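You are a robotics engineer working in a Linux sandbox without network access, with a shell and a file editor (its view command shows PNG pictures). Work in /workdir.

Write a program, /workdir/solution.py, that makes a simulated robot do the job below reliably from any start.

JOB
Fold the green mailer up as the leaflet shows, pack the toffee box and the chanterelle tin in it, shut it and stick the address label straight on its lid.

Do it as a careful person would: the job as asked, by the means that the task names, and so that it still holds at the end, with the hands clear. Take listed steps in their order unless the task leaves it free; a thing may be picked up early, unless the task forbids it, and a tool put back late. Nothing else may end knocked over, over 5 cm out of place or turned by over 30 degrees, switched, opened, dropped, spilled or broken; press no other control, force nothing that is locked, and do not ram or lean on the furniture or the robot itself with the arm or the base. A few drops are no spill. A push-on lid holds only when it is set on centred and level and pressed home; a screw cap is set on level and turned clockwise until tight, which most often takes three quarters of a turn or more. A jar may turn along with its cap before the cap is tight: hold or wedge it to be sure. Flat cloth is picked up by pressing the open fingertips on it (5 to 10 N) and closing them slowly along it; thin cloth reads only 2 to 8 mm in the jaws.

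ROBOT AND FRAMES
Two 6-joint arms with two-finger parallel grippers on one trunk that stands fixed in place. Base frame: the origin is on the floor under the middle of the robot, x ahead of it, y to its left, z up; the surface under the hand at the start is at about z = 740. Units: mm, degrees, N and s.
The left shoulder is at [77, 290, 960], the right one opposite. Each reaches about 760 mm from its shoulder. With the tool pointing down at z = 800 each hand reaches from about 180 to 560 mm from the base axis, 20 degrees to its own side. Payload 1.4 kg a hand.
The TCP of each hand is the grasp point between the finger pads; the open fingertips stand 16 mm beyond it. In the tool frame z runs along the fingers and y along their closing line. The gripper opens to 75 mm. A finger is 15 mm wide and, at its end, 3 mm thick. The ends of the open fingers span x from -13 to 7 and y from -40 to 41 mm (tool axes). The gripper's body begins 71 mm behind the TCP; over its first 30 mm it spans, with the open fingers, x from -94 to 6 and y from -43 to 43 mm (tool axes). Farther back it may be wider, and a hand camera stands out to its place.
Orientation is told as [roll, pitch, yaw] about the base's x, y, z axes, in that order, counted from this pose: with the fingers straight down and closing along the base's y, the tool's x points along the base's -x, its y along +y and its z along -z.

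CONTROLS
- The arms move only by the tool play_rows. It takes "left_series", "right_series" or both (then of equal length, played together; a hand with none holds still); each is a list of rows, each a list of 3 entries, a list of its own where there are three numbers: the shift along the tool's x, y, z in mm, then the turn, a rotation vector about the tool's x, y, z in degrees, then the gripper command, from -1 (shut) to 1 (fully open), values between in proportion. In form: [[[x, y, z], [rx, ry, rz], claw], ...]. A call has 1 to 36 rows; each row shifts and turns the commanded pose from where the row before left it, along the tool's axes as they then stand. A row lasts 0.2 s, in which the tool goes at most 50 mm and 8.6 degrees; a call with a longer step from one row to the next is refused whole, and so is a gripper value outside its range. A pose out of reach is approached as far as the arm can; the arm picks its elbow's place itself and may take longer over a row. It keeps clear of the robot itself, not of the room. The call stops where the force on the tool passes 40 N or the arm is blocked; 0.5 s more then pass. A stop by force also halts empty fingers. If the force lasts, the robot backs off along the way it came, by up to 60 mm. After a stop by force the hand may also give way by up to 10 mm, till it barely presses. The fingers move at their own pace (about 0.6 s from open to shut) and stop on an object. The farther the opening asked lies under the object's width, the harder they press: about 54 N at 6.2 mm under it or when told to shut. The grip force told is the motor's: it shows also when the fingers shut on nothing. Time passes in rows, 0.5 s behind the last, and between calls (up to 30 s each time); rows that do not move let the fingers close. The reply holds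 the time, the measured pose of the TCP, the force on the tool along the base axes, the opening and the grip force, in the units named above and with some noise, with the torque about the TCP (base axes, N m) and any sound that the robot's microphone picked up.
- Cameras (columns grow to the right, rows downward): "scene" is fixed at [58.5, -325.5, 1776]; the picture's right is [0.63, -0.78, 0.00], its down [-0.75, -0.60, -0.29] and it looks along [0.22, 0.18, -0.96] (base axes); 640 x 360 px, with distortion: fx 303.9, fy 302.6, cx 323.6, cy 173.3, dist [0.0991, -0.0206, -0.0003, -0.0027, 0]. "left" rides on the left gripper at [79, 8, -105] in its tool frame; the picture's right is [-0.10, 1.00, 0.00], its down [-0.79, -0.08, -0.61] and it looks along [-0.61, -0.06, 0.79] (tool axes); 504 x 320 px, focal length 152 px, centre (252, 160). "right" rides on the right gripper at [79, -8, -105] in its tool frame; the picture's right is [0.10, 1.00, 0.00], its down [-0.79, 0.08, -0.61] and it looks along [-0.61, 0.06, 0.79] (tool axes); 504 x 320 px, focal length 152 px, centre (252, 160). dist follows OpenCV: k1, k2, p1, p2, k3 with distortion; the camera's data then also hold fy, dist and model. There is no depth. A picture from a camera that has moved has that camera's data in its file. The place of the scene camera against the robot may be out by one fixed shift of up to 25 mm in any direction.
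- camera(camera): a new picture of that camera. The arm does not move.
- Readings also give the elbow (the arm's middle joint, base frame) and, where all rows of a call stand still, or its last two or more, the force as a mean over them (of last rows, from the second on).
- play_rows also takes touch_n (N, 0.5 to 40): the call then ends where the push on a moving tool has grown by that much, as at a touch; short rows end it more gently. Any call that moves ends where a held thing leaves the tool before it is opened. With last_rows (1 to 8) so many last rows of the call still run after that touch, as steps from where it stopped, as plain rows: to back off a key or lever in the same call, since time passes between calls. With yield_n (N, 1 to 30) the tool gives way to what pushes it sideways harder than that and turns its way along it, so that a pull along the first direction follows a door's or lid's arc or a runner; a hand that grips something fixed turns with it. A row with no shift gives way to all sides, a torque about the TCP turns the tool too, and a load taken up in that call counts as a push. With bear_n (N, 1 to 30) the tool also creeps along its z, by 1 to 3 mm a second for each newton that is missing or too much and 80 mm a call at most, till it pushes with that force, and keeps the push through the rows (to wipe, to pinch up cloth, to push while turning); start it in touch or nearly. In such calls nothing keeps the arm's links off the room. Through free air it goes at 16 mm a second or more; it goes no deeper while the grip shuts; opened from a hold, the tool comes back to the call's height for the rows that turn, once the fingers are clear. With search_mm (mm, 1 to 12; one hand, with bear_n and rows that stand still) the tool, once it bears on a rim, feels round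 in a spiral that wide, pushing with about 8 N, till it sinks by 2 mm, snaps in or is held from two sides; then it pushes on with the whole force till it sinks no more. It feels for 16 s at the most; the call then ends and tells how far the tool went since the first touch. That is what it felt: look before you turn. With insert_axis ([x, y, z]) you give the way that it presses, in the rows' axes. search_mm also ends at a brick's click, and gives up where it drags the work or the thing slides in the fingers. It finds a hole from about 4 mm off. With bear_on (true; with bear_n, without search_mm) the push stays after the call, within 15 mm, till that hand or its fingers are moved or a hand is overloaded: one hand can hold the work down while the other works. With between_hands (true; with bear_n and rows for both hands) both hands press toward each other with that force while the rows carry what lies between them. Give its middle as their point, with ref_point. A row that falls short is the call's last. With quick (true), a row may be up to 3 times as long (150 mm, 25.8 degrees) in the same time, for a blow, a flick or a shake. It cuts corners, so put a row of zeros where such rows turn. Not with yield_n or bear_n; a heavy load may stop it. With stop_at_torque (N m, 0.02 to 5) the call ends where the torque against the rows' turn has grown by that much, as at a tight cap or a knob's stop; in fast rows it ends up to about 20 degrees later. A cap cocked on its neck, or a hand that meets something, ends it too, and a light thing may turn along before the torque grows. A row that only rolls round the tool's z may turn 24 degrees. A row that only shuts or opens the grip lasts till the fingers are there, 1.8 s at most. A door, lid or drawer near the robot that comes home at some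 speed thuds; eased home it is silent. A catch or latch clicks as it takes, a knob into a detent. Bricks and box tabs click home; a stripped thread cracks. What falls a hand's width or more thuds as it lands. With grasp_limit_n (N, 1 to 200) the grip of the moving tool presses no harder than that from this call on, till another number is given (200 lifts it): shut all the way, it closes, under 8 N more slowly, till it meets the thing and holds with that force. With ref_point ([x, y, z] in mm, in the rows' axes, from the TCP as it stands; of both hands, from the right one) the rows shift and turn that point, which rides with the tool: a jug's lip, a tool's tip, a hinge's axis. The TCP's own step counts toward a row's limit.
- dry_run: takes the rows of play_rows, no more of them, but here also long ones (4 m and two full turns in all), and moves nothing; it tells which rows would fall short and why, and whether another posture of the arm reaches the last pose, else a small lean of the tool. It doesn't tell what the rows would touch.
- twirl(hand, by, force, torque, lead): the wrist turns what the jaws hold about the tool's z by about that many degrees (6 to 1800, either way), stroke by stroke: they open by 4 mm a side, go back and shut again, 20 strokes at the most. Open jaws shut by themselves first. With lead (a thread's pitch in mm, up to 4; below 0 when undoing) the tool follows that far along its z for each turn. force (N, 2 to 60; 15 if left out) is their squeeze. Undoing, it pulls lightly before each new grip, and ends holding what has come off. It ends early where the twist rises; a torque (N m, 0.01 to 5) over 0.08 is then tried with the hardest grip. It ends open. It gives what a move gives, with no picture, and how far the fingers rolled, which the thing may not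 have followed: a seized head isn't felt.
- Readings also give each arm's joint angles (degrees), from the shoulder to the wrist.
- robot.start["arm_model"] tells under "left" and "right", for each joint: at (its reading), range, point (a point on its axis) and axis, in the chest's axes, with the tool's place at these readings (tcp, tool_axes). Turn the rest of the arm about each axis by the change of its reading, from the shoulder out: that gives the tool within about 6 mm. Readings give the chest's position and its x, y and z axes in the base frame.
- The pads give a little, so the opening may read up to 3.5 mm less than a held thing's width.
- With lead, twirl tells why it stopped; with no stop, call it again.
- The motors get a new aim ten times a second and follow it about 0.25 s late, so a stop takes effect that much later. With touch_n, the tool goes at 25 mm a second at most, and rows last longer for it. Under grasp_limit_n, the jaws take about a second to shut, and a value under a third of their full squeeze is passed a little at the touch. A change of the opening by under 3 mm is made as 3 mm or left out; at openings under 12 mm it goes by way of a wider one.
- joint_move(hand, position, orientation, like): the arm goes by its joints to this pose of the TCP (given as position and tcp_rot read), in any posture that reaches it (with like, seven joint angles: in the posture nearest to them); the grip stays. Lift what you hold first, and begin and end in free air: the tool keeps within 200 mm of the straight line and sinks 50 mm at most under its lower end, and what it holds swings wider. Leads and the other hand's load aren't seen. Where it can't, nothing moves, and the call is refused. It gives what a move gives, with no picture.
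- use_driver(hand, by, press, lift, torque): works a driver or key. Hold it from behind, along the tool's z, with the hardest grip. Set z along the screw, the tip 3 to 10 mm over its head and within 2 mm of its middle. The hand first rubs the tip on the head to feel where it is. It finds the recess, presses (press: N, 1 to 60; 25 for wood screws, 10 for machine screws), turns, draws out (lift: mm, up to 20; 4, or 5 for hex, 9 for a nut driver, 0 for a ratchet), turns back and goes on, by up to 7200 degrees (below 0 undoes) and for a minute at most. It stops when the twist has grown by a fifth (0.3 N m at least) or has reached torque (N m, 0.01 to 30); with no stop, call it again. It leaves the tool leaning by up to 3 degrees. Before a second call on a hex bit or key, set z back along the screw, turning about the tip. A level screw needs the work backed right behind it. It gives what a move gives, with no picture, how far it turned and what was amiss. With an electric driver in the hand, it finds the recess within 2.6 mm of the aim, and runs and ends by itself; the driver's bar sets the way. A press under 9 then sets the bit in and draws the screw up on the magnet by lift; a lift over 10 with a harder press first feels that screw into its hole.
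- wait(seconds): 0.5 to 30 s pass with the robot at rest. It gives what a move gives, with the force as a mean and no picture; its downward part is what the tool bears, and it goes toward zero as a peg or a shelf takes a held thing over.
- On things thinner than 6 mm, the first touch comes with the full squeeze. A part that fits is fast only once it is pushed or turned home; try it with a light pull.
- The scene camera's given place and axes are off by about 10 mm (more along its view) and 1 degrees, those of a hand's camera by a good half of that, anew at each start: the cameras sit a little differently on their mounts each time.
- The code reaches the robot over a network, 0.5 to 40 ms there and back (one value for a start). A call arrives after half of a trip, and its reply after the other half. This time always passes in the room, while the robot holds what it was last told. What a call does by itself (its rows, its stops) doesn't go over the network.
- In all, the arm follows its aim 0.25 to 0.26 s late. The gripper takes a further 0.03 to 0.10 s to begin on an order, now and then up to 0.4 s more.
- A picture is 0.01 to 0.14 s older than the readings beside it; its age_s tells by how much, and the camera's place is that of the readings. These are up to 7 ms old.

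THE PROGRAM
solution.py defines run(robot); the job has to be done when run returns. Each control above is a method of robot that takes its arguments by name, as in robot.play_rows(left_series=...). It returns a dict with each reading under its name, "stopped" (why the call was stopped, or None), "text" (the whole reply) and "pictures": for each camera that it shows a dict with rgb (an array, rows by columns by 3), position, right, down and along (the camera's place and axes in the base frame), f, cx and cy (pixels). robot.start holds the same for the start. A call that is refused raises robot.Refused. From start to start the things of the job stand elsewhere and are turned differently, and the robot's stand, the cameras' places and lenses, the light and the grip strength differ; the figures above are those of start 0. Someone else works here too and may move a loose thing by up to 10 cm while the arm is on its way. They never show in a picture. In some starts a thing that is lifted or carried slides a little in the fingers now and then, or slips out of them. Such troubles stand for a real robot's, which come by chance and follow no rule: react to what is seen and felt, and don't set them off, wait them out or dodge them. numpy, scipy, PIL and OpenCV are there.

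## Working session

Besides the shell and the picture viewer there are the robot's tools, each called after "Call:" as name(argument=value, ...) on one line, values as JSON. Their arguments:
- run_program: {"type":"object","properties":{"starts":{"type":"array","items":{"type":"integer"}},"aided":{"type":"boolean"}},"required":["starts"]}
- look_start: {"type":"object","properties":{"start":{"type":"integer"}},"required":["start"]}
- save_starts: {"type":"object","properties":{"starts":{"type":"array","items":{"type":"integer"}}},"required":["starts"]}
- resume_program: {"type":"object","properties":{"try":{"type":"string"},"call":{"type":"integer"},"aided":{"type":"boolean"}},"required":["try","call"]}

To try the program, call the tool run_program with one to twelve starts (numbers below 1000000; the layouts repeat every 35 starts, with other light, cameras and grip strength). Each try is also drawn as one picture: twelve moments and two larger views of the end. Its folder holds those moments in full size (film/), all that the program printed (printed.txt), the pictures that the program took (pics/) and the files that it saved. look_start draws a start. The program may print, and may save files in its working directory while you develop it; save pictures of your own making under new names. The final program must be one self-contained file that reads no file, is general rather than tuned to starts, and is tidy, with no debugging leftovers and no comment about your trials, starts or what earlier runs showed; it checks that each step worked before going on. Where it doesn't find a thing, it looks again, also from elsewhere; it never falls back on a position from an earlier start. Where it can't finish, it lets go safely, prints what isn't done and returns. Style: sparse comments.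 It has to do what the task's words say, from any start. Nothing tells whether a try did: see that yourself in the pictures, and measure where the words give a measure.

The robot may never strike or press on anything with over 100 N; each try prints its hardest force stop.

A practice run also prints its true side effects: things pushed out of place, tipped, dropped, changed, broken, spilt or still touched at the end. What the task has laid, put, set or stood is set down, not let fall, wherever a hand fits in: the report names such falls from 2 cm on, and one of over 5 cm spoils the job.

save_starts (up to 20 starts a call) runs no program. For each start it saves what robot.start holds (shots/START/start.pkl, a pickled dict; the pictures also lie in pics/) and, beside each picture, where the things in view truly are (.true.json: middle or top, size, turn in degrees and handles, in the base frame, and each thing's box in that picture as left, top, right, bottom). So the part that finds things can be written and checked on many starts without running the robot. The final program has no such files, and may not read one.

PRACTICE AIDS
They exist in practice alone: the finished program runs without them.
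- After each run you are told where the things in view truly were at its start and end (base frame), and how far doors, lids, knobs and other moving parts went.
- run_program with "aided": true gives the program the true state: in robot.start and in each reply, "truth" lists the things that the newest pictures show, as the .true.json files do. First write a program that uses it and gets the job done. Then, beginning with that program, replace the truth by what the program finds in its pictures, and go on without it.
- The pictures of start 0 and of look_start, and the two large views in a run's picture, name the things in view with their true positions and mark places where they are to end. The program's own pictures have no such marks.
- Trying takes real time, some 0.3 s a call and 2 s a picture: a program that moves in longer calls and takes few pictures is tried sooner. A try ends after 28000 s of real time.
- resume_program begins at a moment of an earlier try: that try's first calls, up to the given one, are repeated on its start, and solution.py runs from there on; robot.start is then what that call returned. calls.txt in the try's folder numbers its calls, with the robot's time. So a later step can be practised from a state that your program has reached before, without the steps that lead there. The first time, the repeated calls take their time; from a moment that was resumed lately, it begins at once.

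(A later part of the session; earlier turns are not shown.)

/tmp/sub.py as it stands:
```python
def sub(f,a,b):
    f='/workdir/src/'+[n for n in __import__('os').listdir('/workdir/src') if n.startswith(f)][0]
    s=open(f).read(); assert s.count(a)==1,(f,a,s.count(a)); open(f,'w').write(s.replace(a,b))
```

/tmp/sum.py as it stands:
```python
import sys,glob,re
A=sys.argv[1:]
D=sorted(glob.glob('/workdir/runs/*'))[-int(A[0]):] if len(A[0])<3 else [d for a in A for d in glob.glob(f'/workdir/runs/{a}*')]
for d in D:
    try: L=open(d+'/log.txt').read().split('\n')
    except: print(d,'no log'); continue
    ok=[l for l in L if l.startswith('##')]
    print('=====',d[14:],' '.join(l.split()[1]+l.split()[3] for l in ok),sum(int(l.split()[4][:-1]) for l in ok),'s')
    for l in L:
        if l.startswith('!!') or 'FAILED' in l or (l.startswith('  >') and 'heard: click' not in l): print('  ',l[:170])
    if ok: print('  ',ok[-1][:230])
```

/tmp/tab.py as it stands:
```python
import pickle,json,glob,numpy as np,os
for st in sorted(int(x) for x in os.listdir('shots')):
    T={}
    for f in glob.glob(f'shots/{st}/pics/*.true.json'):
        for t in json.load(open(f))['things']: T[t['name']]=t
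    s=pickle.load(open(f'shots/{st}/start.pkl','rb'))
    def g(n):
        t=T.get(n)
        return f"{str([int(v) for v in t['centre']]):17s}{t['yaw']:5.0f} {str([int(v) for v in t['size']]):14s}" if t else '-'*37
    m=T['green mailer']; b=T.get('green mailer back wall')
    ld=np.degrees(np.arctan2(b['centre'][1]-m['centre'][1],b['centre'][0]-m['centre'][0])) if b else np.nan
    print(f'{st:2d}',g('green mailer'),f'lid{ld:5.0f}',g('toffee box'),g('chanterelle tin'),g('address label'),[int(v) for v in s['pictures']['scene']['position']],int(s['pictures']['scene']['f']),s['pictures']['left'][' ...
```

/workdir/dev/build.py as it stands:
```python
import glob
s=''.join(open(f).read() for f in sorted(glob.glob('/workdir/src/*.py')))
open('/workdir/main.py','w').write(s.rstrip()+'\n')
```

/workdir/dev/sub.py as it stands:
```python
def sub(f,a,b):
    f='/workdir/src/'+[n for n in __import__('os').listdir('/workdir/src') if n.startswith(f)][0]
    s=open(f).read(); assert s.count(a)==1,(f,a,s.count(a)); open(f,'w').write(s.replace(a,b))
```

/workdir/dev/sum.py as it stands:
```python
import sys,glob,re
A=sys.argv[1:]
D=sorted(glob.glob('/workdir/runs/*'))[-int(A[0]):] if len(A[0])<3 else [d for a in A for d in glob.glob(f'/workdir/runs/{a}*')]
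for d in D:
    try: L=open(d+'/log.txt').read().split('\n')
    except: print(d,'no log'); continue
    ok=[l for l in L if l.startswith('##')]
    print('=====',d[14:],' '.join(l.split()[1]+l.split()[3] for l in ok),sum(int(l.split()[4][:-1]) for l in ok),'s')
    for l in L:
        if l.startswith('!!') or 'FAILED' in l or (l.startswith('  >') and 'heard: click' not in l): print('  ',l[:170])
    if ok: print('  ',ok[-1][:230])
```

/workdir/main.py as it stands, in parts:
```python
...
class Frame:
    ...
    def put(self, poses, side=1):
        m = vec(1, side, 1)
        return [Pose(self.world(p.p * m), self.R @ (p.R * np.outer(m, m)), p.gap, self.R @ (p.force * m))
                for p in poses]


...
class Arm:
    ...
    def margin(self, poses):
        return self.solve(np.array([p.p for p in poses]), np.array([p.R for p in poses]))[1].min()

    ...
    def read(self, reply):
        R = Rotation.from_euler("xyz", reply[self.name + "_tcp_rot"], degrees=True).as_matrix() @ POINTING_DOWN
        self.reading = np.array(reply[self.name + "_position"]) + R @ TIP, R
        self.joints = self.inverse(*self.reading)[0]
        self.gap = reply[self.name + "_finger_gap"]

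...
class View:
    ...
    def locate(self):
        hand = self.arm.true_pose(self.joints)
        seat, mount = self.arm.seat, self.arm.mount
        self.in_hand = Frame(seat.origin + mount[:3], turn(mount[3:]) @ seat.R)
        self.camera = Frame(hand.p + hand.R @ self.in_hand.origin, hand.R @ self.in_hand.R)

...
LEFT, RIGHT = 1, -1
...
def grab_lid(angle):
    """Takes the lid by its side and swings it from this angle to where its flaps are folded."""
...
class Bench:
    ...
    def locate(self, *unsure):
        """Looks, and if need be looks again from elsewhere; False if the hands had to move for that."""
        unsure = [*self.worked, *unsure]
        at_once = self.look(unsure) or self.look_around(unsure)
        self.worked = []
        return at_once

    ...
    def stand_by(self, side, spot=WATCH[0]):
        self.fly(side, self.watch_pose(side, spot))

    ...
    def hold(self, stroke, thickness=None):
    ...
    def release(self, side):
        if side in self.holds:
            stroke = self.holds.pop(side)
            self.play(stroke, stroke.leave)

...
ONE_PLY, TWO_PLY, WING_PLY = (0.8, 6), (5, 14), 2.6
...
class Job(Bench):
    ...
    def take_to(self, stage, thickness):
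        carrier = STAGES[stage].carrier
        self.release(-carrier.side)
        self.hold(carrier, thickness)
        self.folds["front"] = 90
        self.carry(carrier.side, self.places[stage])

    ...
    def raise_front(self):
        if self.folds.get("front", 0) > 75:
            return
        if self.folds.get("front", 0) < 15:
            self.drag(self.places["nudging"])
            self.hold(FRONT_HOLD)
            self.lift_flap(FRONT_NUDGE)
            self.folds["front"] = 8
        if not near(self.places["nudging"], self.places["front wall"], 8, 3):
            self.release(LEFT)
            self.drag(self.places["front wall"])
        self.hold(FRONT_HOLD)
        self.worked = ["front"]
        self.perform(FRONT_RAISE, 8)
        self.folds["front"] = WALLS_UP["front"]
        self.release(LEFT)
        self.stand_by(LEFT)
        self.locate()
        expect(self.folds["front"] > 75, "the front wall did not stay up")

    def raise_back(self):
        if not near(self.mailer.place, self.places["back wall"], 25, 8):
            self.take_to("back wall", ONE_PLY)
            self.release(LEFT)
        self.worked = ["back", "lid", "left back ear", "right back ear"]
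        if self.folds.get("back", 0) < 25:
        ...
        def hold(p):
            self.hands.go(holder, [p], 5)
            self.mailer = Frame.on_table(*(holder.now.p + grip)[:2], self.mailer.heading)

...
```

```bash
cd /workdir; cat > /tmp/e.py <<'E'
exec(open('/tmp/sub.py').read())
sub('f','''        self.stand_by(LEFT)
        self.locate("lid")
        self.worked = ["tuck", "left wing", "right wing"]
        self.hold(grab_lid(self.lid_angle), ONE_PLY)
''','''        self.stand_by(LEFT)
        self.locate("lid")
        grab = grab_lid(max(self.lid_angle, -25))
        if self.arms[RIGHT].margin(self.mailer.put(grab.poses)) < 5:
            self.take_to("packing", TWO_PLY)
            self.release(LEFT)
        self.worked = ["tuck", "left wing", "right wing"]
        self.hold(grab, ONE_PLY)
''')
E
python3 /tmp/e.py; python3 dev/build.py; python3 /tmp/tab.py 2>/dev/null | head -40
```

```text
 0 [315, -50, 741]    -88 [186, 113, 3]  lid    2 [475, 174, 749]   -153 [110, 45, 18]  [362, 327, 749]      1 [90, 52, 18]   [268, -418, 815]  -113 [76, 114, 0]   [58, -325, 1776] 303 151.7 959
 1 [400, 17, 741]      14 [186, 113, 3]  lid  104 [461, 317, 749]    -91 [110, 45, 18]  [305, 362, 749]   -100 [90, 52, 18]   [240, -363, 815]  -107 [76, 114, 0]   [-529, -881, 2031] 493 151.7 960
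 2 [548, -29, 741]    120 [186, 113, 3]  lid -150 [450, 341, 749]    -72 [110, 45, 18]  [338, 261, 749]   -165 [90, 52, 18]   [485, -396, 815]   -53 [76, 114, 0]   [229, -1068, 1532] 493 151.7 959
 3 [444, -81, 741]    -67 [186, 113, 3]  lid   23 [459, 329, 749]     -9 [110, 45, 18]  [511, 172, 749]   -112 [90, 52, 18]   [464, -414, 815]   -82 [76, 114, 0]   [79, -1312, 1891] 493 151.7 960
 4 [455, 11, 741]    -105 [186, 113, 3]  lid  nan [608, 248, 749]   -173 [110, 45, 18]  [395, 333, 749]    -52 [90, 52, 18]   [598, -357, 815]   -74 [76, 114, 0]   [245, 714, 1924] 458 151.7 960
 5 [397, 9, 741]     -145 [186, 113, 3]  lid  -54 [573, 321, 749]     46 [110, 45, 18]  [404, 250, 749]   -150 [90, 52, 18]   [403, -365, 815]  -118 [76, 114, 0]   [295, 641, 1458] 404 151.7 960
 6 [507, 142, 741]   -164 [186, 113, 3]  lid  -74 [558, 404, 749]   -133 [110, 45, 18]  [369, 421, 749]   -119 [90, 52, 18]   [399, -291, 815]   -70 [76, 114, 0]   [192, -563, 1518] 350 151.7 960
 7 [465, -100, 741]   -86 [186, 113, 3]  lid    4 [620, 238, 749]    -25 [110, 45, 18]  [416, 262, 749]   -162 [90, 52, 18]   [392, -425, 815]  -105 [76, 114, 0]   [-119, 729, 1675] 493 151.7 960
 8 [393, 36, 741]    -130 [186, 113, 3]  lid  nan [516, 339, 749]    170 [110, 45, 18]  [362, 292, 749]    -56 [90, 52, 18]   [452, -413, 815]  -103 [76, 114, 0]   [341, -707, 1530] 409 151.7 960
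 9 [406, 167, 741]    -58 [186, 113, 3]  lid   32 [448, 443, 749]   -116 [110, 45, 18]  [265, 455, 749]   -108 [90, 52, 18]   [361, -348, 815]   -53 [76, 114, 0]   [7, 897, 1854] 467 151.7 959
10 [448, 16, 741]    -179 [186, 113, 3]  lid  -90 [595, 214, 749]    -37 [110, 45, 18]  [458, 313, 749]    -46 [90, 52, 18]   [569, -438, 815]   -77 [76, 114, 0]   [271, 693, 1374] 362 151.7 960
11 [368, -53, 741]   -170 [186, 113, 3]  lid  -79 [458, 122, 749]   -166 [110, 45, 18]  [310, 124, 749]   -162 [90, 52, 18]   [299, -443, 815]  -107 [76, 114, 0]   [190, 644, 1797] 493 151.7 960
12 [516, 137, 741]    165 [186, 113, 3]  lid -105 [545, 323, 749]   -148 [110, 45, 18]  [365, 365, 749]     71 [90, 52, 18]   [533, -354, 815]   -76 [76, 114, 0]   [441, 824, 1361] 377 151.7 960
13 [358, -89, 741]    -75 [186, 113, 3]  lid   15 [435, 302, 749]    -33 [110, 45, 18]  [321, 255, 749]     86 [90, 52, 18]   [394, -426, 815]   -70 [76, 114, 0]   [157, 664, 1355] 493 151.7 960
14 [463, 39, 741]     -13 [186, 113, 3]  lid   77 [394, 369, 749]     76 [110, 45, 18]  [461, 522, 749]    149 [90, 52, 18]   [345, -230, 815]   -74 [76, 114, 0]   [212, 1038, 1802] 493 151.7 960
15 [386, 220, 741]     42 [186, 113, 3]  lid  132 [600, 389, 749]    117 [110, 45, 18]  [447, 499, 749]    -53 [90, 52, 18]   [372, -274, 815]   -96 [76, 114, 0]   [91, 1129, 1574] 493 151.7 959
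16 [571, 8, 741]       84 [186, 113, 3]  lid  174 [544, 350, 749]     96 [110, 45, 18]  [412, 383, 749]    139 [90, 52, 18]   [437, -359, 815]  -123 [76, 114, 0]   [378, -785, 1391] 392 151.7 960
17 [432, -74, 741]    118 [186, 113, 3]  lid -151 [501, 246, 749]     99 [110, 45, 18]  [377, 292, 749]     -5 [90, 52, 18]   [404, -374, 815]   -83 [76, 114, 0]   [233, -781, 1352] 480 151.7 960
18 [512, 132, 741]     62 [186, 113, 3]  lid  153 [685, 481, 749]    -49 [110, 45, 18]  [531, 426, 749]     10 [90, 52, 18]   [614, -210, 815]   -65 [76, 114, 0]   [-572, 1454, 2230] 493 151.7 960
19 [389, 52, 741]    -116 [186, 113, 3]  lid  nan [443, 344, 749]    -28 [110, 45, 18]  [292, 285, 749]     68 [90, 52, 18]   [361, -477, 815]   -60 [76, 114, 0]   [17, -794, 1368] 402 151.7 960
20 [407, -102, 741]     0 [186, 113, 3]  lid   89 [441, 236, 749]    -38 [110, 45, 18]  [316, 350, 749]     84 [90, 52, 18]   [399, -331, 815]   -88 [76, 114, 0]   [235, -746, 1359] 493 151.7 960
21 [396, 48, 741]      93 [186, 113, 3]  lid -177 [487, 345, 749]    156 [110, 45, 18]  [318, 368, 749]     52 [90, 52, 18]   [234, -234, 815]   -96 [76, 114, 0]   [328, -690, 1412] 475 151.7 960
22 [460, -41, 742]    -87 [186, 113, 3]  lid  nan [387, 278, 749]    112 [110, 45, 18]  [277, 209, 749]     48 [90, 52, 18]   [337, -423, 815]   -93 [76, 114, 0]   [335, 508, 1592] 405 151.7 960
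23 [393, -118, 741]  -104 [186, 113, 3]  lid  -13 [485, 296, 749]    -80 [110, 45, 18]  [368, 184, 749]     90 [90, 52, 18]   [516, -381, 815]  -119 [76, 114, 0]   [-113, 1096, 1905] 493 151.7 960
24 [354, -96, 741]    -92 [186, 113, 3]  lid   -2 [631, 183, 749]     -8 [110, 45, 18]  [513, 121, 749]     71 [90, 52, 18]   [553, -372, 815]   -72 [76, 114, 0]   [160, -569, 1574] 438 151.7 959
25 [322, 131, 741]   -158 [186, 113, 3]  lid  -68 [463, 336, 749]    -64 [110, 45, 18]  [288, 382, 749]    -25 [90, 52, 18]   [314, -314, 815]  -106 [76, 114, 0]   [171, 805, 1372] 491 151.7 960
26 [401, 37, 741]    -155 [186, 113, 3]  lid  -65 [376, 330, 749]    -50 [110, 45, 18]  [258, 207, 749]     10 [90, 52, 18]   [405, -388, 815]   -52 [76, 114, 0]   [-584, -1604, 1990] 493 151.7 959
27 [511, 55, 741]      41 [186, 113, 3]  lid  132 [280, 425, 749]    -58 [110, 45, 18]  [380, 470, 749]    103 [90, 52, 18]   [398, -362, 815]  -126 [76, 114, 0]   [-90, 919, 1784] 493 151.7 960
28 [390, -7, 741]     -85 [186, 113, 3]  lid  nan [438, 402, 749]    180 [110, 45, 18]  [559, 314, 749]     11 [90, 52, 18]   [548, -293, 815]   -81 [76, 114, 0]   [394, -700, 1311] 419 151.7 959
29 [415, 198, 741]   -130 [186, 113, 3]  lid  nan [543, 460, 749]     -8 [110, 45, 18]  [374, 446, 749]   -122 [90, 52, 18]   [376, -217, 815]   -92 [76, 114, 0]   [-232, 1387, 1720] 493 151.7 960
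30 [368, -82, 741]    -97 [186, 113, 3]  lid  nan [546, 130, 749]    142 [110, 45, 18]  [299, 189, 749]     34 [90, 52, 18]   [309, -405, 815]  -121 [76, 114, 0]   [72, -834, 1349] 477 151.7 960
31 [401, 155, 741]   -105 [186, 113, 3]  lid  -15 [585, 331, 749]   -172 [110, 45, 18]  [565, 503, 749]   -173 [90, 52, 18]   [538, -251, 815]   -90 [76, 114, 0]   [57, -1086, 1953] 493 151.7 960
32 [478, 23, 741]      19 [186, 113, 3]  lid  109 [619, 305, 749]    179 [110, 45, 18]  [460, 387, 749]     93 [90, 52, 18]   [372, -348, 815]  -111 [76, 114, 0]   [294, -685, 1526] 365 151.7 960
33 [416, -94, 741]    -79 [186, 113, 3]  lid   11 [608, 235, 749]     98 [110, 45, 18]  [373, 217, 749]     54 [90, 52, 18]   [550, -446, 815]   -69 [76, 114, 0]   [347, -707, 1555] 354 151.7 960
34 [423, 106, 741]    -74 [186, 113, 3]  lid  nan [672, 307, 749]   -172 [110, 45, 18]  [517, 452, 749]    -31 [90, 52, 18]   [597, -203, 815]  -117 [76, 114, 0]   [295, 1029, 1689] 493 151.7 959
35 [315, -50, 741]    -88 [186, 113, 3]  lid    2 [475, 174, 749]   -153 [110, 45, 18]  [362, 327, 749]      1 [90, 52, 18]   [268, -418, 815]  -113 [76, 114, 0]   [302, -848, 1429] 474 151.7 960
36 [400, 17, 741]      14 [186, 113, 3]  lid  104 [461, 317, 749]    -91 [110, 45, 18]  [305, 362, 749]   -100 [90, 52, 18]   [240, -363, 815]  -107 [76, 114, 0]   [-202, 1638, 2215] 493 151.7 960
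37 [548, -29, 741]    120 [186, 113, 3]  lid -150 [450, 341, 749]    -72 [110, 45, 18]  [338, 261, 749]   -165 [90, 52, 18]   [485, -396, 815]   -53 [76, 114, 0]   [108, -971, 1628] 493 151.7 960
70 [315, -50, 741]    -88 [186, 113, 3]  lid  nan [475, 174, 749]   -153 [110, 45, 18]  [362, 327, 749]      1 [90, 52, 18]   [268, -418, 815]  -113 [76, 114, 0]   [294, -634, 1661] 370 151.7 960
71 [400, 17, 741]      14 [186, 113, 3]  lid  104 [461, 317, 749]    -91 [110, 45, 18]  [305, 362, 749]   -100 [90, 52, 18]   [240, -363, 815]  -107 [76, 114, 0]   [159, 712, 1454] 386 151.7 959
```

Call:
run_program(starts=[50,53,66,69], aided=true)

```text
start 50: the program ran to its end; ended at 661 s after 317 calls; force stops 1, the hardest at 43 N; side effects: none; picture: runs/100_start50/film.png
truly, at the start (base frame, mm): green mailer middle [386.0, 220.0, 741.0], turned 42.0 degrees; toffee box middle [600.0, 389.0, 749.0], turned 117.0 degrees; green mailer inside top [383.0, 223.0, 743.0], turned 42.0 degrees; chanterelle tin middle [447.0, 499.0, 749.0], turned -53.0 degrees; address label middle [372.0, -274.0, 815.0], turned -96.0 degrees; green mailer lid middle [270.0, 348.0, 741.0], turned to -0.0 degrees (shut 90.0, open 0.0); green mailer left inner wall middle [244.0, 92.0, 741.0], turned to 0.0 degrees (shut 90.0, open 0.0); green mailer left lid wing middle [192.0, 278.0, 741.0], turned to 0.0 degrees (shut 90.0, open 0.0); green mailer back wall middle [327.0, 285.0, 741.0], turned to -0.0 degrees (shut 90.0, open 0.0); green mailer left wall top middle [269.0, 114.0, 741.0], turned to 0.0 degrees (shut 90.0, open 0.0); green mailer left back ear middle [243.0, 206.0, 741.0], turned to 0.0 degrees (shut 90.0, open 0.0); green mailer left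 front ear middle [358.0, 79.0, 741.0], turned to -0.0 degrees (shut 90.0, open 0.0); green mailer left outer wall middle [294.0, 137.0, 741.0], turned to -0.0 degrees (shut 90.0, open 0.0); green mailer tuck flap middle [215.0, 408.0, 741.0], turned to -0.0 degrees (shut 90.0, open 0.0); green mailer right lid wing middle [347.0, 419.0, 741.0], turned to 0.0 degrees (shut 90.0, open 0.0); green mailer right back ear middle [413.0, 361.0, 741.0], turned to 0.0 degrees (shut 90.0, open 0.0)
truly, at the end (base frame, mm): green mailer middle [416.0, 151.0, 741.0], turned -90.0 degrees; toffee box middle [412.0, 151.0, 752.0], turned -92.0 degrees; green mailer inside top [420.0, 151.0, 743.0], turned -90.0 degrees; chanterelle tin middle [244.0, 623.0, 749.0], turned -50.0 degrees; address label middle [372.0, -274.0, 815.0], turned -96.0 degrees; green mailer left lid wing middle [509.0, 255.0, 846.0], turned to 0.3 degrees (shut 90.0, open 0.0); green mailer lid middle [508.0, 151.0, 846.0], turned to -37.2 degrees (shut 90.0, open 0.0); green mailer tuck flap middle [556.0, 150.0, 912.0], turned to 7.7 degrees (shut 90.0, open 0.0); green mailer left wall top middle [416.0, 242.0, 803.0], turned to 88.2 degrees (shut 90.0, open 0.0); green mailer left inner wall middle [416.0, 238.0, 773.0], turned to 91.1 degrees (shut 90.0, open 0.0); green mailer back wall middle [473.0, 151.0, 772.0], turned to 88.7 degrees (shut 90.0, open 0.0); green mailer left outer wall middle [416.0, 245.0, 772.0], turned to 89.5 degrees (shut 90.0, open 0.0); green mailer right lid wing middle [507.0, 46.0, 846.0], turned to 0.2 degrees (shut 90.0, open 0.0); green mailer right wall top middle [415.0, 61.0, 802.0], turned to 92.4 degrees (shut 90.0, open 0.0); green mailer front wall middle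 [359.0, 152.0, 772.0], turned to 88.9 degrees (shut 90.0, open 0.0); green mailer right back ear middle [447.0, 61.0, 771.0], turned to 89.5 degrees (shut 90.0, open 0.0)
truly, parts that move: green mailer lid turns from 90 (shut) to 0 (open) degrees: -0 at the start, -67.8 to 6.6 on the way, -37.2 at the end; green mailer left inner wall turns from 90 (shut) to 0 (open) degrees: 0 at the start, 0 to 109.7 on the way, 91.1 at the end; green mailer left lid wing turns from 90 (shut) to 0 (open) degrees: 0 at the start, 0 to 0.5 on the way, 0.3 at the end; green mailer back wall turns from 90 (shut) to 0 (open) degrees: -0 at the start, -0 to 160.7 on the way, 88.7 at the end; green mailer left wall top turns from 90 (shut) to 0 (open) degrees: 0 at the start, 0 to 92 on the way, 88.2 at the end; green mailer left back ear turns from 90 (shut) to 0 (open) degrees: 0 at the start, -77.5 to 139 on the way, 89.5 at the end; green mailer left front ear turns from 90 (shut) to 0 (open) degrees: -0 at the start, -18.4 to 137.8 on the way, 89.5 at the end; green mailer left outer wall turns from 90 (shut) to 0 (open) degrees: -0 at the start, -0 to 90.4 on the way, 89.5 at the end
9 FAIL 317

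start 53: the program ran to its end; ended at 900 s after 471 calls; force stops 0; side effects: none; picture: runs/100_start53/film.png
truly, at the start (base frame, mm): green mailer middle [512.0, 132.0, 741.0], turned 62.0 degrees; toffee box middle [685.0, 481.0, 749.0], turned -49.0 degrees; green mailer inside top [508.0, 134.0, 743.0], turned 62.0 degrees; chanterelle tin middle [531.0, 426.0, 749.0], turned 10.0 degrees; address label middle [614.0, -210.0, 815.0], turned -65.0 degrees; green mailer left back ear middle [383.0, 70.0, 741.0], turned to 0.0 degrees (shut 90.0, open 0.0); green mailer left lid wing middle [310.0, 120.0, 741.0], turned to 0.0 degrees (shut 90.0, open 0.0); green mailer left inner wall middle [423.0, -37.0, 741.0], turned to 0.0 degrees (shut 90.0, open 0.0); green mailer tuck flap middle [287.0, 250.0, 741.0], turned to -0.0 degrees (shut 90.0, open 0.0); green mailer left wall top middle [439.0, -8.0, 741.0], turned to 0.0 degrees (shut 90.0, open 0.0); green mailer lid middle [359.0, 212.0, 741.0], turned to -0.0 degrees (shut 90.0, open 0.0); green mailer left outer wall middle [454.0, 22.0, 741.0], turned to -0.0 degrees (shut 90.0, open 0.0); green mailer right lid wing middle [407.0, 305.0, 741.0], turned to 0.0 degrees (shut 90.0, open 0.0); green mailer back wall middle [435.0, 172.0, 741.0], turned to -0.0 degrees (shut 90.0, open 0.0); green mailer right back ear middle [489.0, 274.0, 741.0], turned to 0.0 degrees (shut 90.0, open 0.0); green mailer left front ear middle [534.0, -10.0, 741.0], turned to -0.0 degrees (shut 90.0, open 0.0)
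truly, at the end (base frame, mm): green mailer middle [406.0, -27.0, 741.0], turned -94.0 degrees; toffee box middle [694.0, 484.0, 749.0], turned -59.0 degrees; green mailer inside top [410.0, -27.0, 743.0], turned -94.0 degrees; chanterelle tin middle [388.0, 503.0, 749.0], turned 10.0 degrees; address label middle [614.0, -210.0, 815.0], turned -65.0 degrees; green mailer right wall top middle [400.0, -117.0, 802.0], turned to 91.9 degrees (shut 90.0, open 0.0); green mailer right lid wing middle [490.0, -137.0, 847.0], turned to 0.2 degrees (shut 90.0, open 0.0); green mailer right front ear middle [368.0, -115.0, 771.0], turned to 89.5 degrees (shut 90.0, open 0.0); green mailer right outer wall middle [400.0, -120.0, 772.0], turned to 89.5 degrees (shut 90.0, open 0.0); green mailer right inner wall middle [400.0, -113.0, 772.0], turned to 87.4 degrees (shut 90.0, open 0.0); green mailer right back ear middle [432.0, -119.0, 771.0], turned to 89.5 degrees (shut 90.0, open 0.0); green mailer left lid wing middle [504.0, 71.0, 847.0], turned to 0.4 degrees (shut 90.0, open 0.0); green mailer front wall middle [349.0, -23.0, 772.0], turned to 88.8 degrees (shut 90.0, open 0.0); green mailer left wall top middle [412.0, 63.0, 803.0], turned to 90.1 degrees (shut 90.0, open 0.0); green mailer lid middle [497.0, -33.0, 847.0], turned to -35.3 degrees (shut 90.0, open 0.0); green mailer left outer wall middle [412.0, 66.0, 772.0], turned to 89.5 degrees (shut 90.0, open 0.0)
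truly, parts that move: green mailer left back ear turns from 90 (shut) to 0 (open) degrees: 0 at the start, -74.3 to 137.6 on the way, 89.5 at the end; green mailer left lid wing turns from 90 (shut) to 0 (open) degrees: 0 at the start, 0 to 0.5 on the way, 0.4 at the end; green mailer left inner wall turns from 90 (shut) to 0 (open) degrees: 0 at the start, 0 to 105.9 on the way, 89.2 at the end; green mailer tuck flap turns from 90 (shut) to 0 (open) degrees: -0 at the start, -0 to 30.6 on the way, 10.5 at the end; green mailer left wall top turns from 90 (shut) to 0 (open) degrees: 0 at the start, 0 to 93.2 on the way, 90.1 at the end; green mailer lid turns from 90 (shut) to 0 (open) degrees: -0 at the start, -65.7 to 5 on the way, -35.3 at the end; green mailer left outer wall turns from 90 (shut) to 0 (open) degrees: -0 at the start, -0.3 to 90.4 on the way, 89.5 at the end; green mailer right lid wing turns from 90 (shut) to 0 (open) degrees: 0 at the start, 0 to 0.3 on the way, 0.2 at the end
8 FAIL 471

start 66: the program ran to its end; ended at 84 s after 81 calls; force stops 0; side effects: none; picture: runs/100_start66/film.png
truly, at the start (base frame, mm): green mailer middle [401.0, 155.0, 741.0], turned -105.0 degrees; toffee box middle [585.0, 331.0, 749.0], turned -172.0 degrees; green mailer inside top [405.0, 154.0, 743.0], turned -105.0 degrees; chanterelle tin middle [565.0, 503.0, 749.0], turned -173.0 degrees; address label middle [538.0, -251.0, 815.0], turned -90.0 degrees; green mailer right front ear middle [288.0, 66.0, 741.0], turned to -0.0 degrees (shut 90.0, open 0.0); green mailer right inner wall middle [351.0, -30.0, 741.0], turned to 0.0 degrees (shut 90.0, open 0.0); green mailer right wall top middle [360.0, 3.0, 741.0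], turned to 0.0 degrees (shut 90.0, open 0.0); green mailer right outer wall middle [368.0, 35.0, 741.0], turned to -0.0 degrees (shut 90.0, open 0.0); green mailer left front ear middle [348.0, 288.0, 741.0], turned to -0.0 degrees (shut 90.0, open 0.0); green mailer front wall middle [317.0, 178.0, 741.0], turned to 0.0 degrees (shut 90.0, open 0.0); green mailer right back ear middle [454.0, 22.0, 741.0], turned to 0.0 degrees (shut 90.0, open 0.0); green mailer left outer wall middle [433.0, 275.0, 741.0], turned to -0.0 degrees (shut 90.0, open 0.0); green mailer left wall top middle [442.0, 307.0, 741.0], turned to 0.0 degrees (shut 90.0, open 0.0); green mailer left inner wall middle [451.0, 340.0, 741.0], turned to 0.0 degrees (shut 90.0, open 0.0); green mailer left back ear middle [513.0, 244.0, 741.0], turned to 0.0 degrees (shut 90.0, open 0.0)
truly, at the end (base frame, mm): green mailer middle [401.0, 155.0, 741.0], turned -105.0 degrees; toffee box middle [585.0, 331.0, 749.0], turned -172.0 degrees; green mailer inside top [405.0, 154.0, 743.0], turned -105.0 degrees; chanterelle tin middle [565.0, 503.0, 749.0], turned -173.0 degrees; address label middle [538.0, -251.0, 815.0], turned -90.0 degrees; green mailer front wall middle [317.0, 178.0, 741.0], turned to 0.0 degrees (shut 90.0, open 0.0); green mailer right front ear middle [288.0, 66.0, 741.0], turned to -0.0 degrees (shut 90.0, open 0.0); green mailer right outer wall middle [368.0, 35.0, 741.0], turned to -0.0 degrees (shut 90.0, open 0.0); green mailer left front ear middle [348.0, 288.0, 741.0], turned to -0.0 degrees (shut 90.0, open 0.0); green mailer right inner wall middle [351.0, -30.0, 741.0], turned to 0.0 degrees (shut 90.0, open 0.0); green mailer left outer wall middle [433.0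, 275.0, 741.0], turned to -0.0 degrees (shut 90.0, open 0.0); green mailer back wall middle [485.0, 132.0, 741.0], turned to -0.0 degrees (shut 90.0, open 0.0); green mailer right wall top middle [360.0, 3.0, 741.0], turned to 0.0 degrees (shut 90.0, open 0.0); green mailer right back ear middle [454.0, 22.0, 741.0], turned to 0.0 degrees (shut 90.0, open 0.0); green mailer left wall top middle [442.0, 307.0, 741.0], turned to 0.0 degrees (shut 90.0, open 0.0); green mailer left back ear middle [513.0, 244.0, 741.0], turned to 0.0 degrees (shut 90.0, open 0.0)
truly, parts that move: green mailer right front ear turns from 90 (shut) to 0 (open) degrees: -0 at the start, -0 to -0 on the way, -0 at the end; green mailer right inner wall turns from 90 (shut) to 0 (open) degrees: 0 at the start, 0 to 0 on the way, 0 at the end; green mailer right wall top turns from 90 (shut) to 0 (open) degrees: 0 at the start, 0 to 0 on the way, 0 at the end; green mailer right outer wall turns from 90 (shut) to 0 (open) degrees: -0 at the start, -0 to -0 on the way, -0 at the end; green mailer left front ear turns from 90 (shut) to 0 (open) degrees: -0 at the start, -0 to -0 on the way, -0 at the end; green mailer front wall turns from 90 (shut) to 0 (open) degrees: 0 at the start, 0 to 0 on the way, 0 at the end; green mailer right back ear turns from 90 (shut) to 0 (open) degrees: 0 at the start, 0 to 0 on the way, 0 at the end; green mailer left outer wall turns from 90 (shut) to 0 (open) degrees: -0 at the start, -0 to -0 on the way, -0 at the end
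0 FAIL 81

start 69: the program ran to its end; ended at 822 s after 379 calls; force stops 2, the hardest at 42 N; side effects: none; picture: runs/100_start69/film.png
truly, at the start (base frame, mm): green mailer middle [423.0, 106.0, 741.0], turned -74.0 degrees; toffee box middle [672.0, 307.0, 749.0], turned -172.0 degrees; green mailer inside top [427.0, 107.0, 743.0], turned -74.0 degrees; chanterelle tin middle [517.0, 452.0, 749.0], turned -31.0 degrees; address label middle [597.0, -203.0, 815.0], turned -117.0 degrees; green mailer right front ear middle [373.0, -28.0, 741.0], turned to -0.0 degrees (shut 90.0, open 0.0); green mailer front wall middle [340.0, 82.0, 741.0], turned to 0.0 degrees (shut 90.0, open 0.0); green mailer left front ear middle [308.0, 192.0, 741.0], turned to -0.0 degrees (shut 90.0, open 0.0); green mailer left outer wall middle [388.0, 225.0, 741.0], turned to -0.0 degrees (shut 90.0, open 0.0); green mailer left wall top middle [379.0, 258.0, 741.0], turned to 0.0 degrees (shut 90.0, open 0.0); green mailer left inner wall middle [369.0, 289.0, 741.0], turned to 0.0 degrees (shut 90.0, open 0.0); green mailer right outer wall middle [458.0, -13.0, 741.0], turned to -0.0 degrees (shut 90.0, open 0.0); green mailer left back ear middle [473.0, 241.0, 741.0], turned to 0.0 degrees (shut 90.0, open 0.0); green mailer right wall top middle [468.0, -45.0, 741.0], turned to 0.0 degrees (shut 90.0, open 0.0); green mailer right inner wall middle [477.0, -77.0, 741.0], turned to 0.0 degrees (shut 90.0, open 0.0); green mailer back wall middle [507.0, 131.0, 741.0], turned to -0.0 degrees (shut 90.0, open 0.0)
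truly, at the end (base frame, mm): address label middle [382.0, -50.0, 802.0], turned -86.0 degrees; green mailer left wall top middle [372.0, 53.0, 803.0], turned to 87.4 degrees (shut 90.0, open 0.0); green mailer right wall top middle [382.0, -127.0, 803.0], turned to 89.4 degrees (shut 90.0, open 0.0); green mailer left outer wall middle [372.0, 56.0, 772.0], turned to 89.5 degrees (shut 90.0, open 0.0); green mailer left inner wall middle [373.0, 49.0, 773.0], turned to 91.9 degrees (shut 90.0, open 0.0); green mailer right outer wall middle [382.0, -131.0, 772.0], turned to 89.5 degrees (shut 90.0, open 0.0); green mailer right inner wall middle [381.0, -123.0, 773.0], turned to 89.9 degrees (shut 90.0, open 0.0); green mailer lid middle [378.0, -37.0, 800.0], turned to 91.4 degrees (shut 90.0, open 0.0); green mailer front wall middle [320.0, -40.0, 772.0], turned to 89.4 degrees (shut 90.0, open 0.0); flower wreath middle [510.0, -423.0, 818.0], turned -90.0 degrees; label feeder middle [620.0, -214.0, 777.0], turned -117.0 degrees; peg dancer middle [420.0, -560.0, 766.0], turned -97.0 degrees; flower wreath middle [510.0, -537.0, 818.0], turned -90.0 degrees; peg dancer middle [480.0, -620.0, 766.0], turned -66.0 degrees
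truly, parts that move: green mailer right front ear turns from 90 (shut) to 0 (open) degrees: -0 at the start, -8.9 to 136.6 on the way, 89.5 at the end; green mailer front wall turns from 90 (shut) to 0 (open) degrees: 0 at the start, 0 to 139.2 on the way, 89.4 at the end; green mailer left front ear turns from 90 (shut) to 0 (open) degrees: -0 at the start, -8.9 to 136.4 on the way, 89.5 at the end; green mailer left outer wall turns from 90 (shut) to 0 (open) degrees: -0 at the start, -0.4 to 90.4 on the way, 89.5 at the end; green mailer left wall top turns from 90 (shut) to 0 (open) degrees: 0 at the start, -0.1 to 91.2 on the way, 87.4 at the end; green mailer left inner wall turns from 90 (shut) to 0 (open) degrees: 0 at the start, -0.1 to 110.2 on the way, 91.9 at the end; green mailer right outer wall turns from 90 (shut) to 0 (open) degrees: -0 at the start, -0.4 to 90.4 on the way, 89.5 at the end; green mailer left back ear turns from 90 (shut) to 0 (open) degrees: 0 at the start, -73.7 to 132.7 on the way, 89.5 at the end
13 ok 373 label [  4. -13.  62.] 1.0 [799.0, 805.0] lid 91.4
```

```bash
cd /workdir; python3 /tmp/sum.py 4 | grep -v "held thing left"
```

```text
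===== 100_start50 0@54 1@60 2@116 3@158 4@176 5@195 6@221 7@247 8@265 9@317 1328 s
   !! [27] Setback: the flat mailer was not found.
     > 216 ['stopped in row 8 (left hand): the force on the tool passed its limit at 43 N (the readings are from after the stop); the commanded pose is now the measured one'
    [216] l FAILED off [ 3.6 -1.5  7.6] F [  0.   0. -14.] felt [-3.  1. 14.] gap 9.9
   !! [277] Setback: the chanterelle tin is not to be seen.
   !! [297] Setback: the chanterelle tin is not to be seen.
   !! [317] Setback: the chanterelle tin is not to be seen.
   ## 9 FAIL @317 93s [416. 151.   0.] fr89 ba89 li-37 tu8 lfe90 lbe90 lo90 lr88 li91 rfe90 rbe90 ro90 rr92 ri87  tof[-4.  0. 12.]-92 cha[-172.  472.    9.]-50
===== 100_start53 0@27 1@33 2@80 3@115 4@133 5@163 6@189 7@216 8@471 1668 s
   !! [293] Setback: the toffee box is out of reach.
   !! [381] Setback: the toffee box is out of reach.
   !! [471] Setback: the toffee box is out of reach.
   ## 8 FAIL @471 539s [406. -27.  -4.] fr89 ba89 li-35 tu10 lfe90 lbe90 lo90 lr90 li89 rfe90 rbe90 ro90 rr92 ri87  tof[252. 530.   9.]-55 cha[-55. 527.   9.]14
===== 100_start66 0@81 162 s
   !! [27] Setback: the label or one of the goods was not found.
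   !! [54] Setback: the label or one of the goods was not found.
   !! [81] Setback: the label or one of the goods was not found.
   ## 0 FAIL @81 162s [401. 155. -15.]   
===== 100_start69 0@27 1@45 2@108 3@143 4@162 5@181 6@209 7@235 8@253 9@268 10@321 11@347 12@362 13@373 1730 s
     > 51 ['stopped in row 36 (left hand): the force on the tool passed its limit at 40 N (the readings are from after the stop); the commanded pose is now the measured one'
    [51] l FAILED off [ 88.1 138.4  -2. ] F [-1. -3. -8.] felt [-0. -0.  2.] gap 0.0
    [51] r FAILED off [36.  60.3  0.1] F [-1. -3. -8.] felt [0. 0. 0.] gap 0.0
   !! [51] Setback: the blank could not be moved.
     > 204 ['stopped in row 5 (left hand): the force on the tool passed its limit at 42 N (the readings are from after the stop); the commanded pose is now the measured one'
    [204] l FAILED off [-0.7 -2.3  6.4] F [  0.   0. -14.] felt [-3.  0. 12.] gap 9.6
   ## 13 ok @373 43s [377. -37.   3.] fr89 ba91 li91 tu88 lfe90 lbe90 lw103 lo90 lr87 li92 rfe90 rbe90 rw99 ro90 rr89 ri90 label [  4. -13.  62.] 1.0 [799.0, 805.0] lid 91.4 
```

```bash
cd /workdir; sed -n 110,410p src/b_vision.py
```

```text
        self.in_hand = Frame(seat.origin + mount[:3], turn(mount[3:]) @ seat.R)
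        self.camera = Frame(hand.p + hand.R @ self.in_hand.origin, hand.R @ self.in_hand.R)

    def pixels(self, points, camera=None):
        q = (camera or self.camera).local(points)
        return q[..., :2] / np.maximum(q[..., 2:], 10) * self.focal + self.centre

    def on_plane(self, pixels, height):
        rays = lifted((pixels - self.centre) / self.focal, 1) @ self.camera.R.T
        return self.camera.origin + rays * (TABLE + height - self.camera.origin[2]) / np.minimum(rays[:, 2:], -0.05)

    @staticmethod
    def sample(image, pixels, order=1):
        return map_coordinates(image, [pixels[..., 1], pixels[..., 0]], order=order, cval=0)

    def paint(self, parts, scale=1):
        """Mask of convex parts, each given by its corners."""
        mask = np.zeros((self.size[::-1] * scale).astype(int), np.uint8)
        for part in parts:
            if self.camera.local(part)[:, 2].max() > 20:
                corners = np.clip((self.pixels(part) + 0.5) * scale - 0.5, -9000, 9000) * 16
                cv2.fillConvexPoly(mask, cv2.convexHull(corners.astype(np.int32)), 1, shift=4)
        return mask

    def overlap(self, frame, folds):
        mask = self.paint([f.world(SLABS[name]) for name, f in panel_frames(frame, folds).items()])
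        return self.card[mask > 0].sum()

    def silhouette(self, frames):
        """Points of the card's rim that stand against the background, with their normals in the picture."""
        mask = self.paint([f.world(SLABS[name]) for name, f in frames.items()], 2)
        points, normals = {}, [np.zeros((0, 2))]
        for name, (along, direction) in BORDERS.items():
            under, over, onward = (self.pixels(frames[name].world(lifted(p, z)))
                                   for p, z in ((along, -1.5), (along, 1.5), (along + direction, 1.5)))
            n = (onward - over)[:, ::-1] * (1, -1) / (norm(onward - over)[:, None] + 1e-9)
            n *= np.sign(((over - over.mean(0)) * n).sum(1))[:, None]
            upper = ((over - under) * n).sum(1) > 0
            q = np.where(upper[:, None], over, under)
            good = (q > 3).all(1) & (q < self.size - 4).all(1) & (self.sample(self.hidden, q, 0) == 0)
            for distance in (-2.5, 1.2, 2.5, 4):
                good &= (self.sample(mask, (q + n * distance + 0.25) * 2) > 0) == (distance < 0)
            if good.any():
                points[name] = lifted(along, np.where(upper, 1.5, -1.5))[good]
                normals.append(n[good])
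        return points, np.vstack(normals)

    def agrees(self, frames):
        """For each point of the card's rim, whether there is green inside it and none outside."""
        points, normals = self.silhouette(frames)
        q = self.pixels(np.vstack([np.zeros((0, 3))] + [frames[name].world(p) for name, p in points.items()]))
        return (self.sample(self.green, q - 3 * normals) > 0.33) & (self.sample(self.green, q + 3 * normals) < 0.33)

    def whiteness(self, label):
        """The share of a label's place that is white, as far as it is in sight."""
        q = self.pixels(label.world(block(np.arange(-25, 50, 5), np.arange(-30, 31, 5), [0])))
        white = self.sample(self.red, q)[self.sample(~self.hidden, q, 0) > 0] > 0.55 * self.table[0]
        return white.sum() / max(len(white), 1)

    def edges(self, q, normals, reach, label=False):
        """How far along its normal the edge lies from each point, and whether one is there."""
        t = np.arange(-reach - 3, reach + 3.01, 0.5)
        line = q[:, None] + normals[:, None] * t[None, :, None]
        red = self.sample(self.red, line) / self.table[0]
        if label:
            inside, red = red[:, 2:-10] > 0.55, -red
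        else:
            green = self.sample(self.green, line)
            inside = (green[:, 1:-11] > 0.33) & (green[:, 11:-1] < 0.3) & (red[:, 11:-1] > 0.42)
        rise, t = (red[:, 8:-4] - red[:, 4:-8]) * inside, t[6:-6]
        best = (np.minimum(rise, 0.33) * np.exp(-0.5 * (t / reach) ** 2) + rise * 0.02).argmax(1)
        weight = np.maximum(red[:, 7:-5] - red[:, 5:-7], 0) ** 2 * (np.abs(t - t[best][:, None]) <= 2)
        return (weight * t).sum(1) / (weight.sum(1) + 1e-9), rise[np.arange(len(q)), best] > 0.11


def fit_edges(match, start, spread, reaches):
    """Robust fit of a model to edges. match(x, reach) gives a projection function and the edges it met."""
    x, spread = np.array(start, float), np.array(spread, float)
    for reach in reaches:
        project, distance, found = match(x, reach)
        if found.sum() < 8:
            return x, 0, 0
        here = project(x)
        J = np.array([(project(x + step) - here) / 0.05 for step in np.eye(len(x)) * 0.05]).T
        change = np.zeros(len(x))
        for i in range(8):
            error = distance - J @ change
            weight = found / (1 + (error / max(0.6, reach * 0.7 ** (i + 1))) ** 2)
            change = np.linalg.solve(J.T @ (J * weight[:, None]) + np.diag(4 / spread ** 2),
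                                     J.T @ (weight * distance) - 4 * (x - start) / spread ** 2)
        x += change
    close = (found > 0) & (np.abs(error) < 1.5)
    return x, close.sum(), close.mean()


def card_matcher(views, state):
    """For fit_edges; state(x) gives the frames of the mailer's panels."""
    def match(x, reach):
        frames = state(x)
        rims = [(view, *view.silhouette(frames)) for view in views]
        rims = [rim for rim in rims if rim[1]]

        def pixels(x):
            frames = state(x)
            return [view.pixels(np.vstack([frames[name].world(p) for name, p in points.items()]))
                    for view, points, _ in rims]

        def project(x):
            return np.concatenate([(q * rim[2]).sum(1) for q, rim in zip(pixels(x), rims)])

        met = [view.edges(q, normals, reach) for q, (view, _, normals) in zip(pixels(x), rims)]
        distance, found = np.hstack(met) if met else np.zeros((2, 0))
        return project, distance + 0.3, found
    return match


def search(maps, points, weights, xs, ys, headings):
    """The place, out of those given, where a pattern of weighted points best fits the views' maps."""
    places, best = lifted(grid(xs, ys), 0), (-np.inf, None)
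    for heading in headings:
        placed = points @ turn(Z, heading).T + places[:, None]
        score = sum(view.sample(image, view.pixels(placed), 0) @ weights for view, image in maps)
        best = max(best, (score.max(), (*places[score.argmax(), :2], heading)))
    return np.array(best[1], float)


def search_near(maps, points, weights, near, shift, spin, steps):
    offsets = np.linspace(-1, 1, steps)
    return search(maps, points, weights, near[0] + shift * offsets, near[1] + shift * offsets,
                  near[2] + spin * offsets[::2])


def find_card(views, folds, near=None):
    points = card_points(BASE, folds, rim=False)
    pattern = [(view, view.card) for view in views], points, np.ones(len(points))
    if near is None:
        near = search(*pattern, np.arange(240, 700, 20), np.arange(-300, 400, 20), range(-180, 180, 10))
    else:
        near = search_near(*pattern, near, 120, 40, 21)
    return search_near(*pattern, near, 20, 8, 13)


def fit_card(views, place, folds):
    """Place and fold angles from the edges, with the number and share of rim points that agree."""
    names = [name for name in folds if name.split()[-1] not in ("ridge", "inner")]

    def angles(x):
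        return {**folds, **dict(zip(names, x[3:]))}

    match = card_matcher(views, lambda x: panel_frames(Frame.on_table(*x[:3]), angles(x)))
    x, count, _ = fit_edges(match, [*place, *(folds[name] for name in names)],
                            [12, 12, 5] + [7] * len(names), (12, 9, 6, 4, 3, 2))
    agree = np.concatenate([view.agrees(panel_frames(Frame.on_table(*x[:3]), angles(x))) for view in views])
    return x[:3], angles(x), count, agree.sum() / max(len(agree), 1)


def scan_fold(views, frame, folds, name, angles):
    """The angle of one fold that best covers the green; the expected one where the views cannot tell."""
    def score(angle):
        cover = sum(view.overlap(frame, {**folds, name: angle}) for view in views)
        return cover - 1.5 * min(abs(angle - folds[name]), 40)
    return max([folds[name], *angles], key=score)


GOODS = {"toffee box": (110, 45, 18), "chanterelle tin": (90, 52, 18)}


def coloured(view, name):
    red, green, blue = np.moveaxis(view.log, -1, 0)
    if name == "toffee box":
        return (red - green > 0.35) & (red - blue > 0.2) & (green - blue < 0.3) & (red > -1.5)
    return (green - blue > 0.24) & (red - green > -0.03) & (red - green < 0.55) & (red > -0.9)


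def find_good(views, name):
    """Its footprint is where the coloured outline, cast on its top and on the table, overlaps."""
    length, width, height = GOODS[name]
    best = (28, None)
    for view in views:
        mask = cv2.morphologyEx(coloured(view, name).astype(np.uint8), cv2.MORPH_CLOSE, np.ones((5, 5)))
        for contour in cv2.findContours(mask, cv2.RETR_EXTERNAL, cv2.CHAIN_APPROX_NONE)[0]:
            rim = contour[:, 0].astype(float)
            if len(rim) < 30 or (rim < 1).any() or (rim > view.size - 2).any():
                continue
            hull = cv2.convexHull(contour)[:, 0].astype(float)
            area, shape = cv2.intersectConvexConvex(*(view.on_plane(hull, z)[:, :2].astype(np.float32) for z in (0, height)))
            if area < 0.6 * length * width:
                continue
            (x, y), (a, b), angle = cv2.minAreaRect(shape)
            error = abs(max(a, b) - length) + abs(min(a, b) - width) + norm(view.camera.origin - (x, y, TABLE)) / 40
            error += 5 * view.sample(view.hidden, rim, 0).any()
            if error < best[0] and 170 < x < 800 and -350 < y < 750:
                best = error, Frame.on_table(x, y, angle + 90 * (b > a))
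    return best[1]


LABEL_LENGTH, LABEL_WIDTH, TAB, FEEDER_HEIGHT = 114, 76, 24, 75


def label_rim(inset):
    x, y = LABEL_LENGTH / 2 - inset, LABEL_WIDTH / 2 - inset
    return border([(-x, -y), (x, -y), (x, y), (-x, y)], 5)


def fit_label(views, frame_of, start, spread, beyond):
    """Fits the label's bright outline, from beyond on toward its far end, against a darker ground."""
    points, along = (a[label_rim(0)[0][:, 0] > beyond] for a in label_rim(0))
    points, outward = lifted(points, 0), lifted(along[:, ::-1] * (1, -1), 0)

    def match(x, reach):
        def pixels(x, p=points):
            return np.array([view.pixels(frame_of(x).world(p)) for view in views])
        q = pixels(x)
        run = pixels(x, points + lifted(along, 0)) - q
        n = run[..., ::-1] * (1, -1) / norm(run)[..., None]
        n *= np.sign(((pixels(x, points + outward) - q) * n).sum(-1))[..., None]
        seen = np.array([(view.sample(~view.hidden, p, 0) > 0) for view, p in zip(views, q)])
        distance, found = np.hstack([view.edges(p[s], m[s], reach, True) for view, p, m, s in zip(views, q, n, seen)])
        return lambda x: (pixels(x) * n).sum(-1)[seen], distance, found
    return fit_edges(match, start, spread, (5, 4, 3, 2, 2))


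def find_label(views):
    """The label's frame on the feeder, x pointing away from the tab; None if it is not seen."""
    inner, outer = label_rim(9)[0][::2], label_rim(-9)[0][::2]
    outer = outer[outer[:, 0] > -25]
    pattern = ([(view, np.where(view.hidden, 0, np.clip(view.red / view.table[0] * 5 - 3, -1, 1))) for view in views],
               lifted(np.vstack([inner, outer]), TABLE + FEEDER_HEIGHT),
               np.r_[np.full(len(inner), 1 / len(inner)), np.full(len(outer), -1 / len(outer))])
    near = search(*pattern, np.arange(190, 720, 9), np.arange(-600, -80, 9), range(-70, 71, 10))
    near = search_near(*pattern, near, 12, 9, 13)
    place, count, share = fit_label(views, lambda x: Frame.on_table(*x, FEEDER_HEIGHT), near, (8, 8, 5), -28)
    return Frame.on_table(*place, FEEDER_HEIGHT) if count > 30 and share > 0.7 else None


def table_edges(views):
    """The near and left edges (normal, offset) of what has the table's colour in most sightings."""
    xs, ys = np.arange(120, 560, 12), np.arange(-500, 800, 12)
    spots = lifted(grid(xs, ys), TABLE)
    votes = np.zeros((2, len(spots)))
    for view in views:
        level = view.log.mean(2)
        plain = (np.abs(view.log - level[..., None]).max(2) < 0.09) & (level > -0.3)
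        q = view.pixels(spots)
        seen = (view.sample(~view.hidden, q, 0) > 0) & (norm(spots - view.camera.origin) < 600)
        votes += [seen * view.sample(plain, q, 0), seen]
    bare = (votes[0] > 0.7 * votes[1] + 0.5).reshape(len(xs), -1).astype(np.uint8)
    bare = cv2.morphologyEx(bare, cv2.MORPH_OPEN, np.ones((3, 3)))
    lines = ConvexHull(spots[bare.ravel() > 0, :2]).equations
    return lines[(lines[:, 0] < -0.9) | (lines[:, 1] > 0.9)]


def fingertips(views):
    """Pixels of both open fingertips: what stays dark in all of one hand's pictures."""
    light = np.max([view.rgb.max(2) / view.table.max() for view in views], axis=0)
    tips = []
    for x, y in np.round(views[0].pixels(FINGER_CORNERS, views[0].in_hand)).astype(int):
        patch = cv2.resize(light[y - 22:y + 26, x - 20:x + 20], None, fx=4, fy=4, interpolation=cv2.INTER_CUBIC)
        dark = patch < (np.percentile(patch, 5) + np.percentile(patch, 70)) / 2
        labels = cv2.connectedComponents(dark.astype(np.uint8))[1]
        rows, columns = np.nonzero(labels == np.bincount(labels[dark]).argmax())
        apex = vec(columns[rows < rows.min() + 4].mean(), rows.min())
        tips.append((apex + 0.5) / 4 - 0.5 + (x - 20, y - 22))
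    return np.array(tips)


FINGER_CORNERS = np.array([[4.5, -39.8, 0], [4.5, 39.8, 0]])


def calibrate(arms, views, place):
    """Fits joint offsets, camera mounts and the robot's stance to pictures of the flat blank."""
    own = [[view for view in views if view.arm is arm] for arm in arms]
    tips = np.concatenate([fingertips(group).ravel() for group in own])

    def state(x):
        for arm, errors in zip(arms, x[6:].reshape(2, 12)):
            arm.offsets, arm.mount = errors[:6], errors[6:]
            arm.stand = Frame(vec(0, 0, TABLE + x[3]) - turn(vec(*x[4:6], 0)) @ (Z * TABLE), turn(vec(*x[4:6], 0)))
        for view in views:
            view.locate()
        return panel_frames(Frame.on_table(*x[:3]), {})

    def tip_pixels():
        return np.concatenate([g[0].pixels(FINGER_CORNERS, g[0].in_hand).ravel() for g in own])

    def match(x, reach):
        project, distance, found = card_matcher(views, state)(x, reach)
        return (lambda x: np.r_[project(x), tip_pixels()],
                np.r_[distance, tips - tip_pixels()], np.r_[found, np.full(len(tips), 30)])

    start = np.r_[place, 4, 0, 1, np.zeros(24)]
    spread = [30, 30, 8, 4, 0.4, 0.7] + [1.5, 1, 1, 3, 2, 3, 5, 5, 5, 0.5, 0.5, 0.5] * 2
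    x, _, share = fit_edges(match, start, spread, (28, 22, 16, 12, 8, 5, 3, 2, 2))
    state(x)
    return x[:3], share
```

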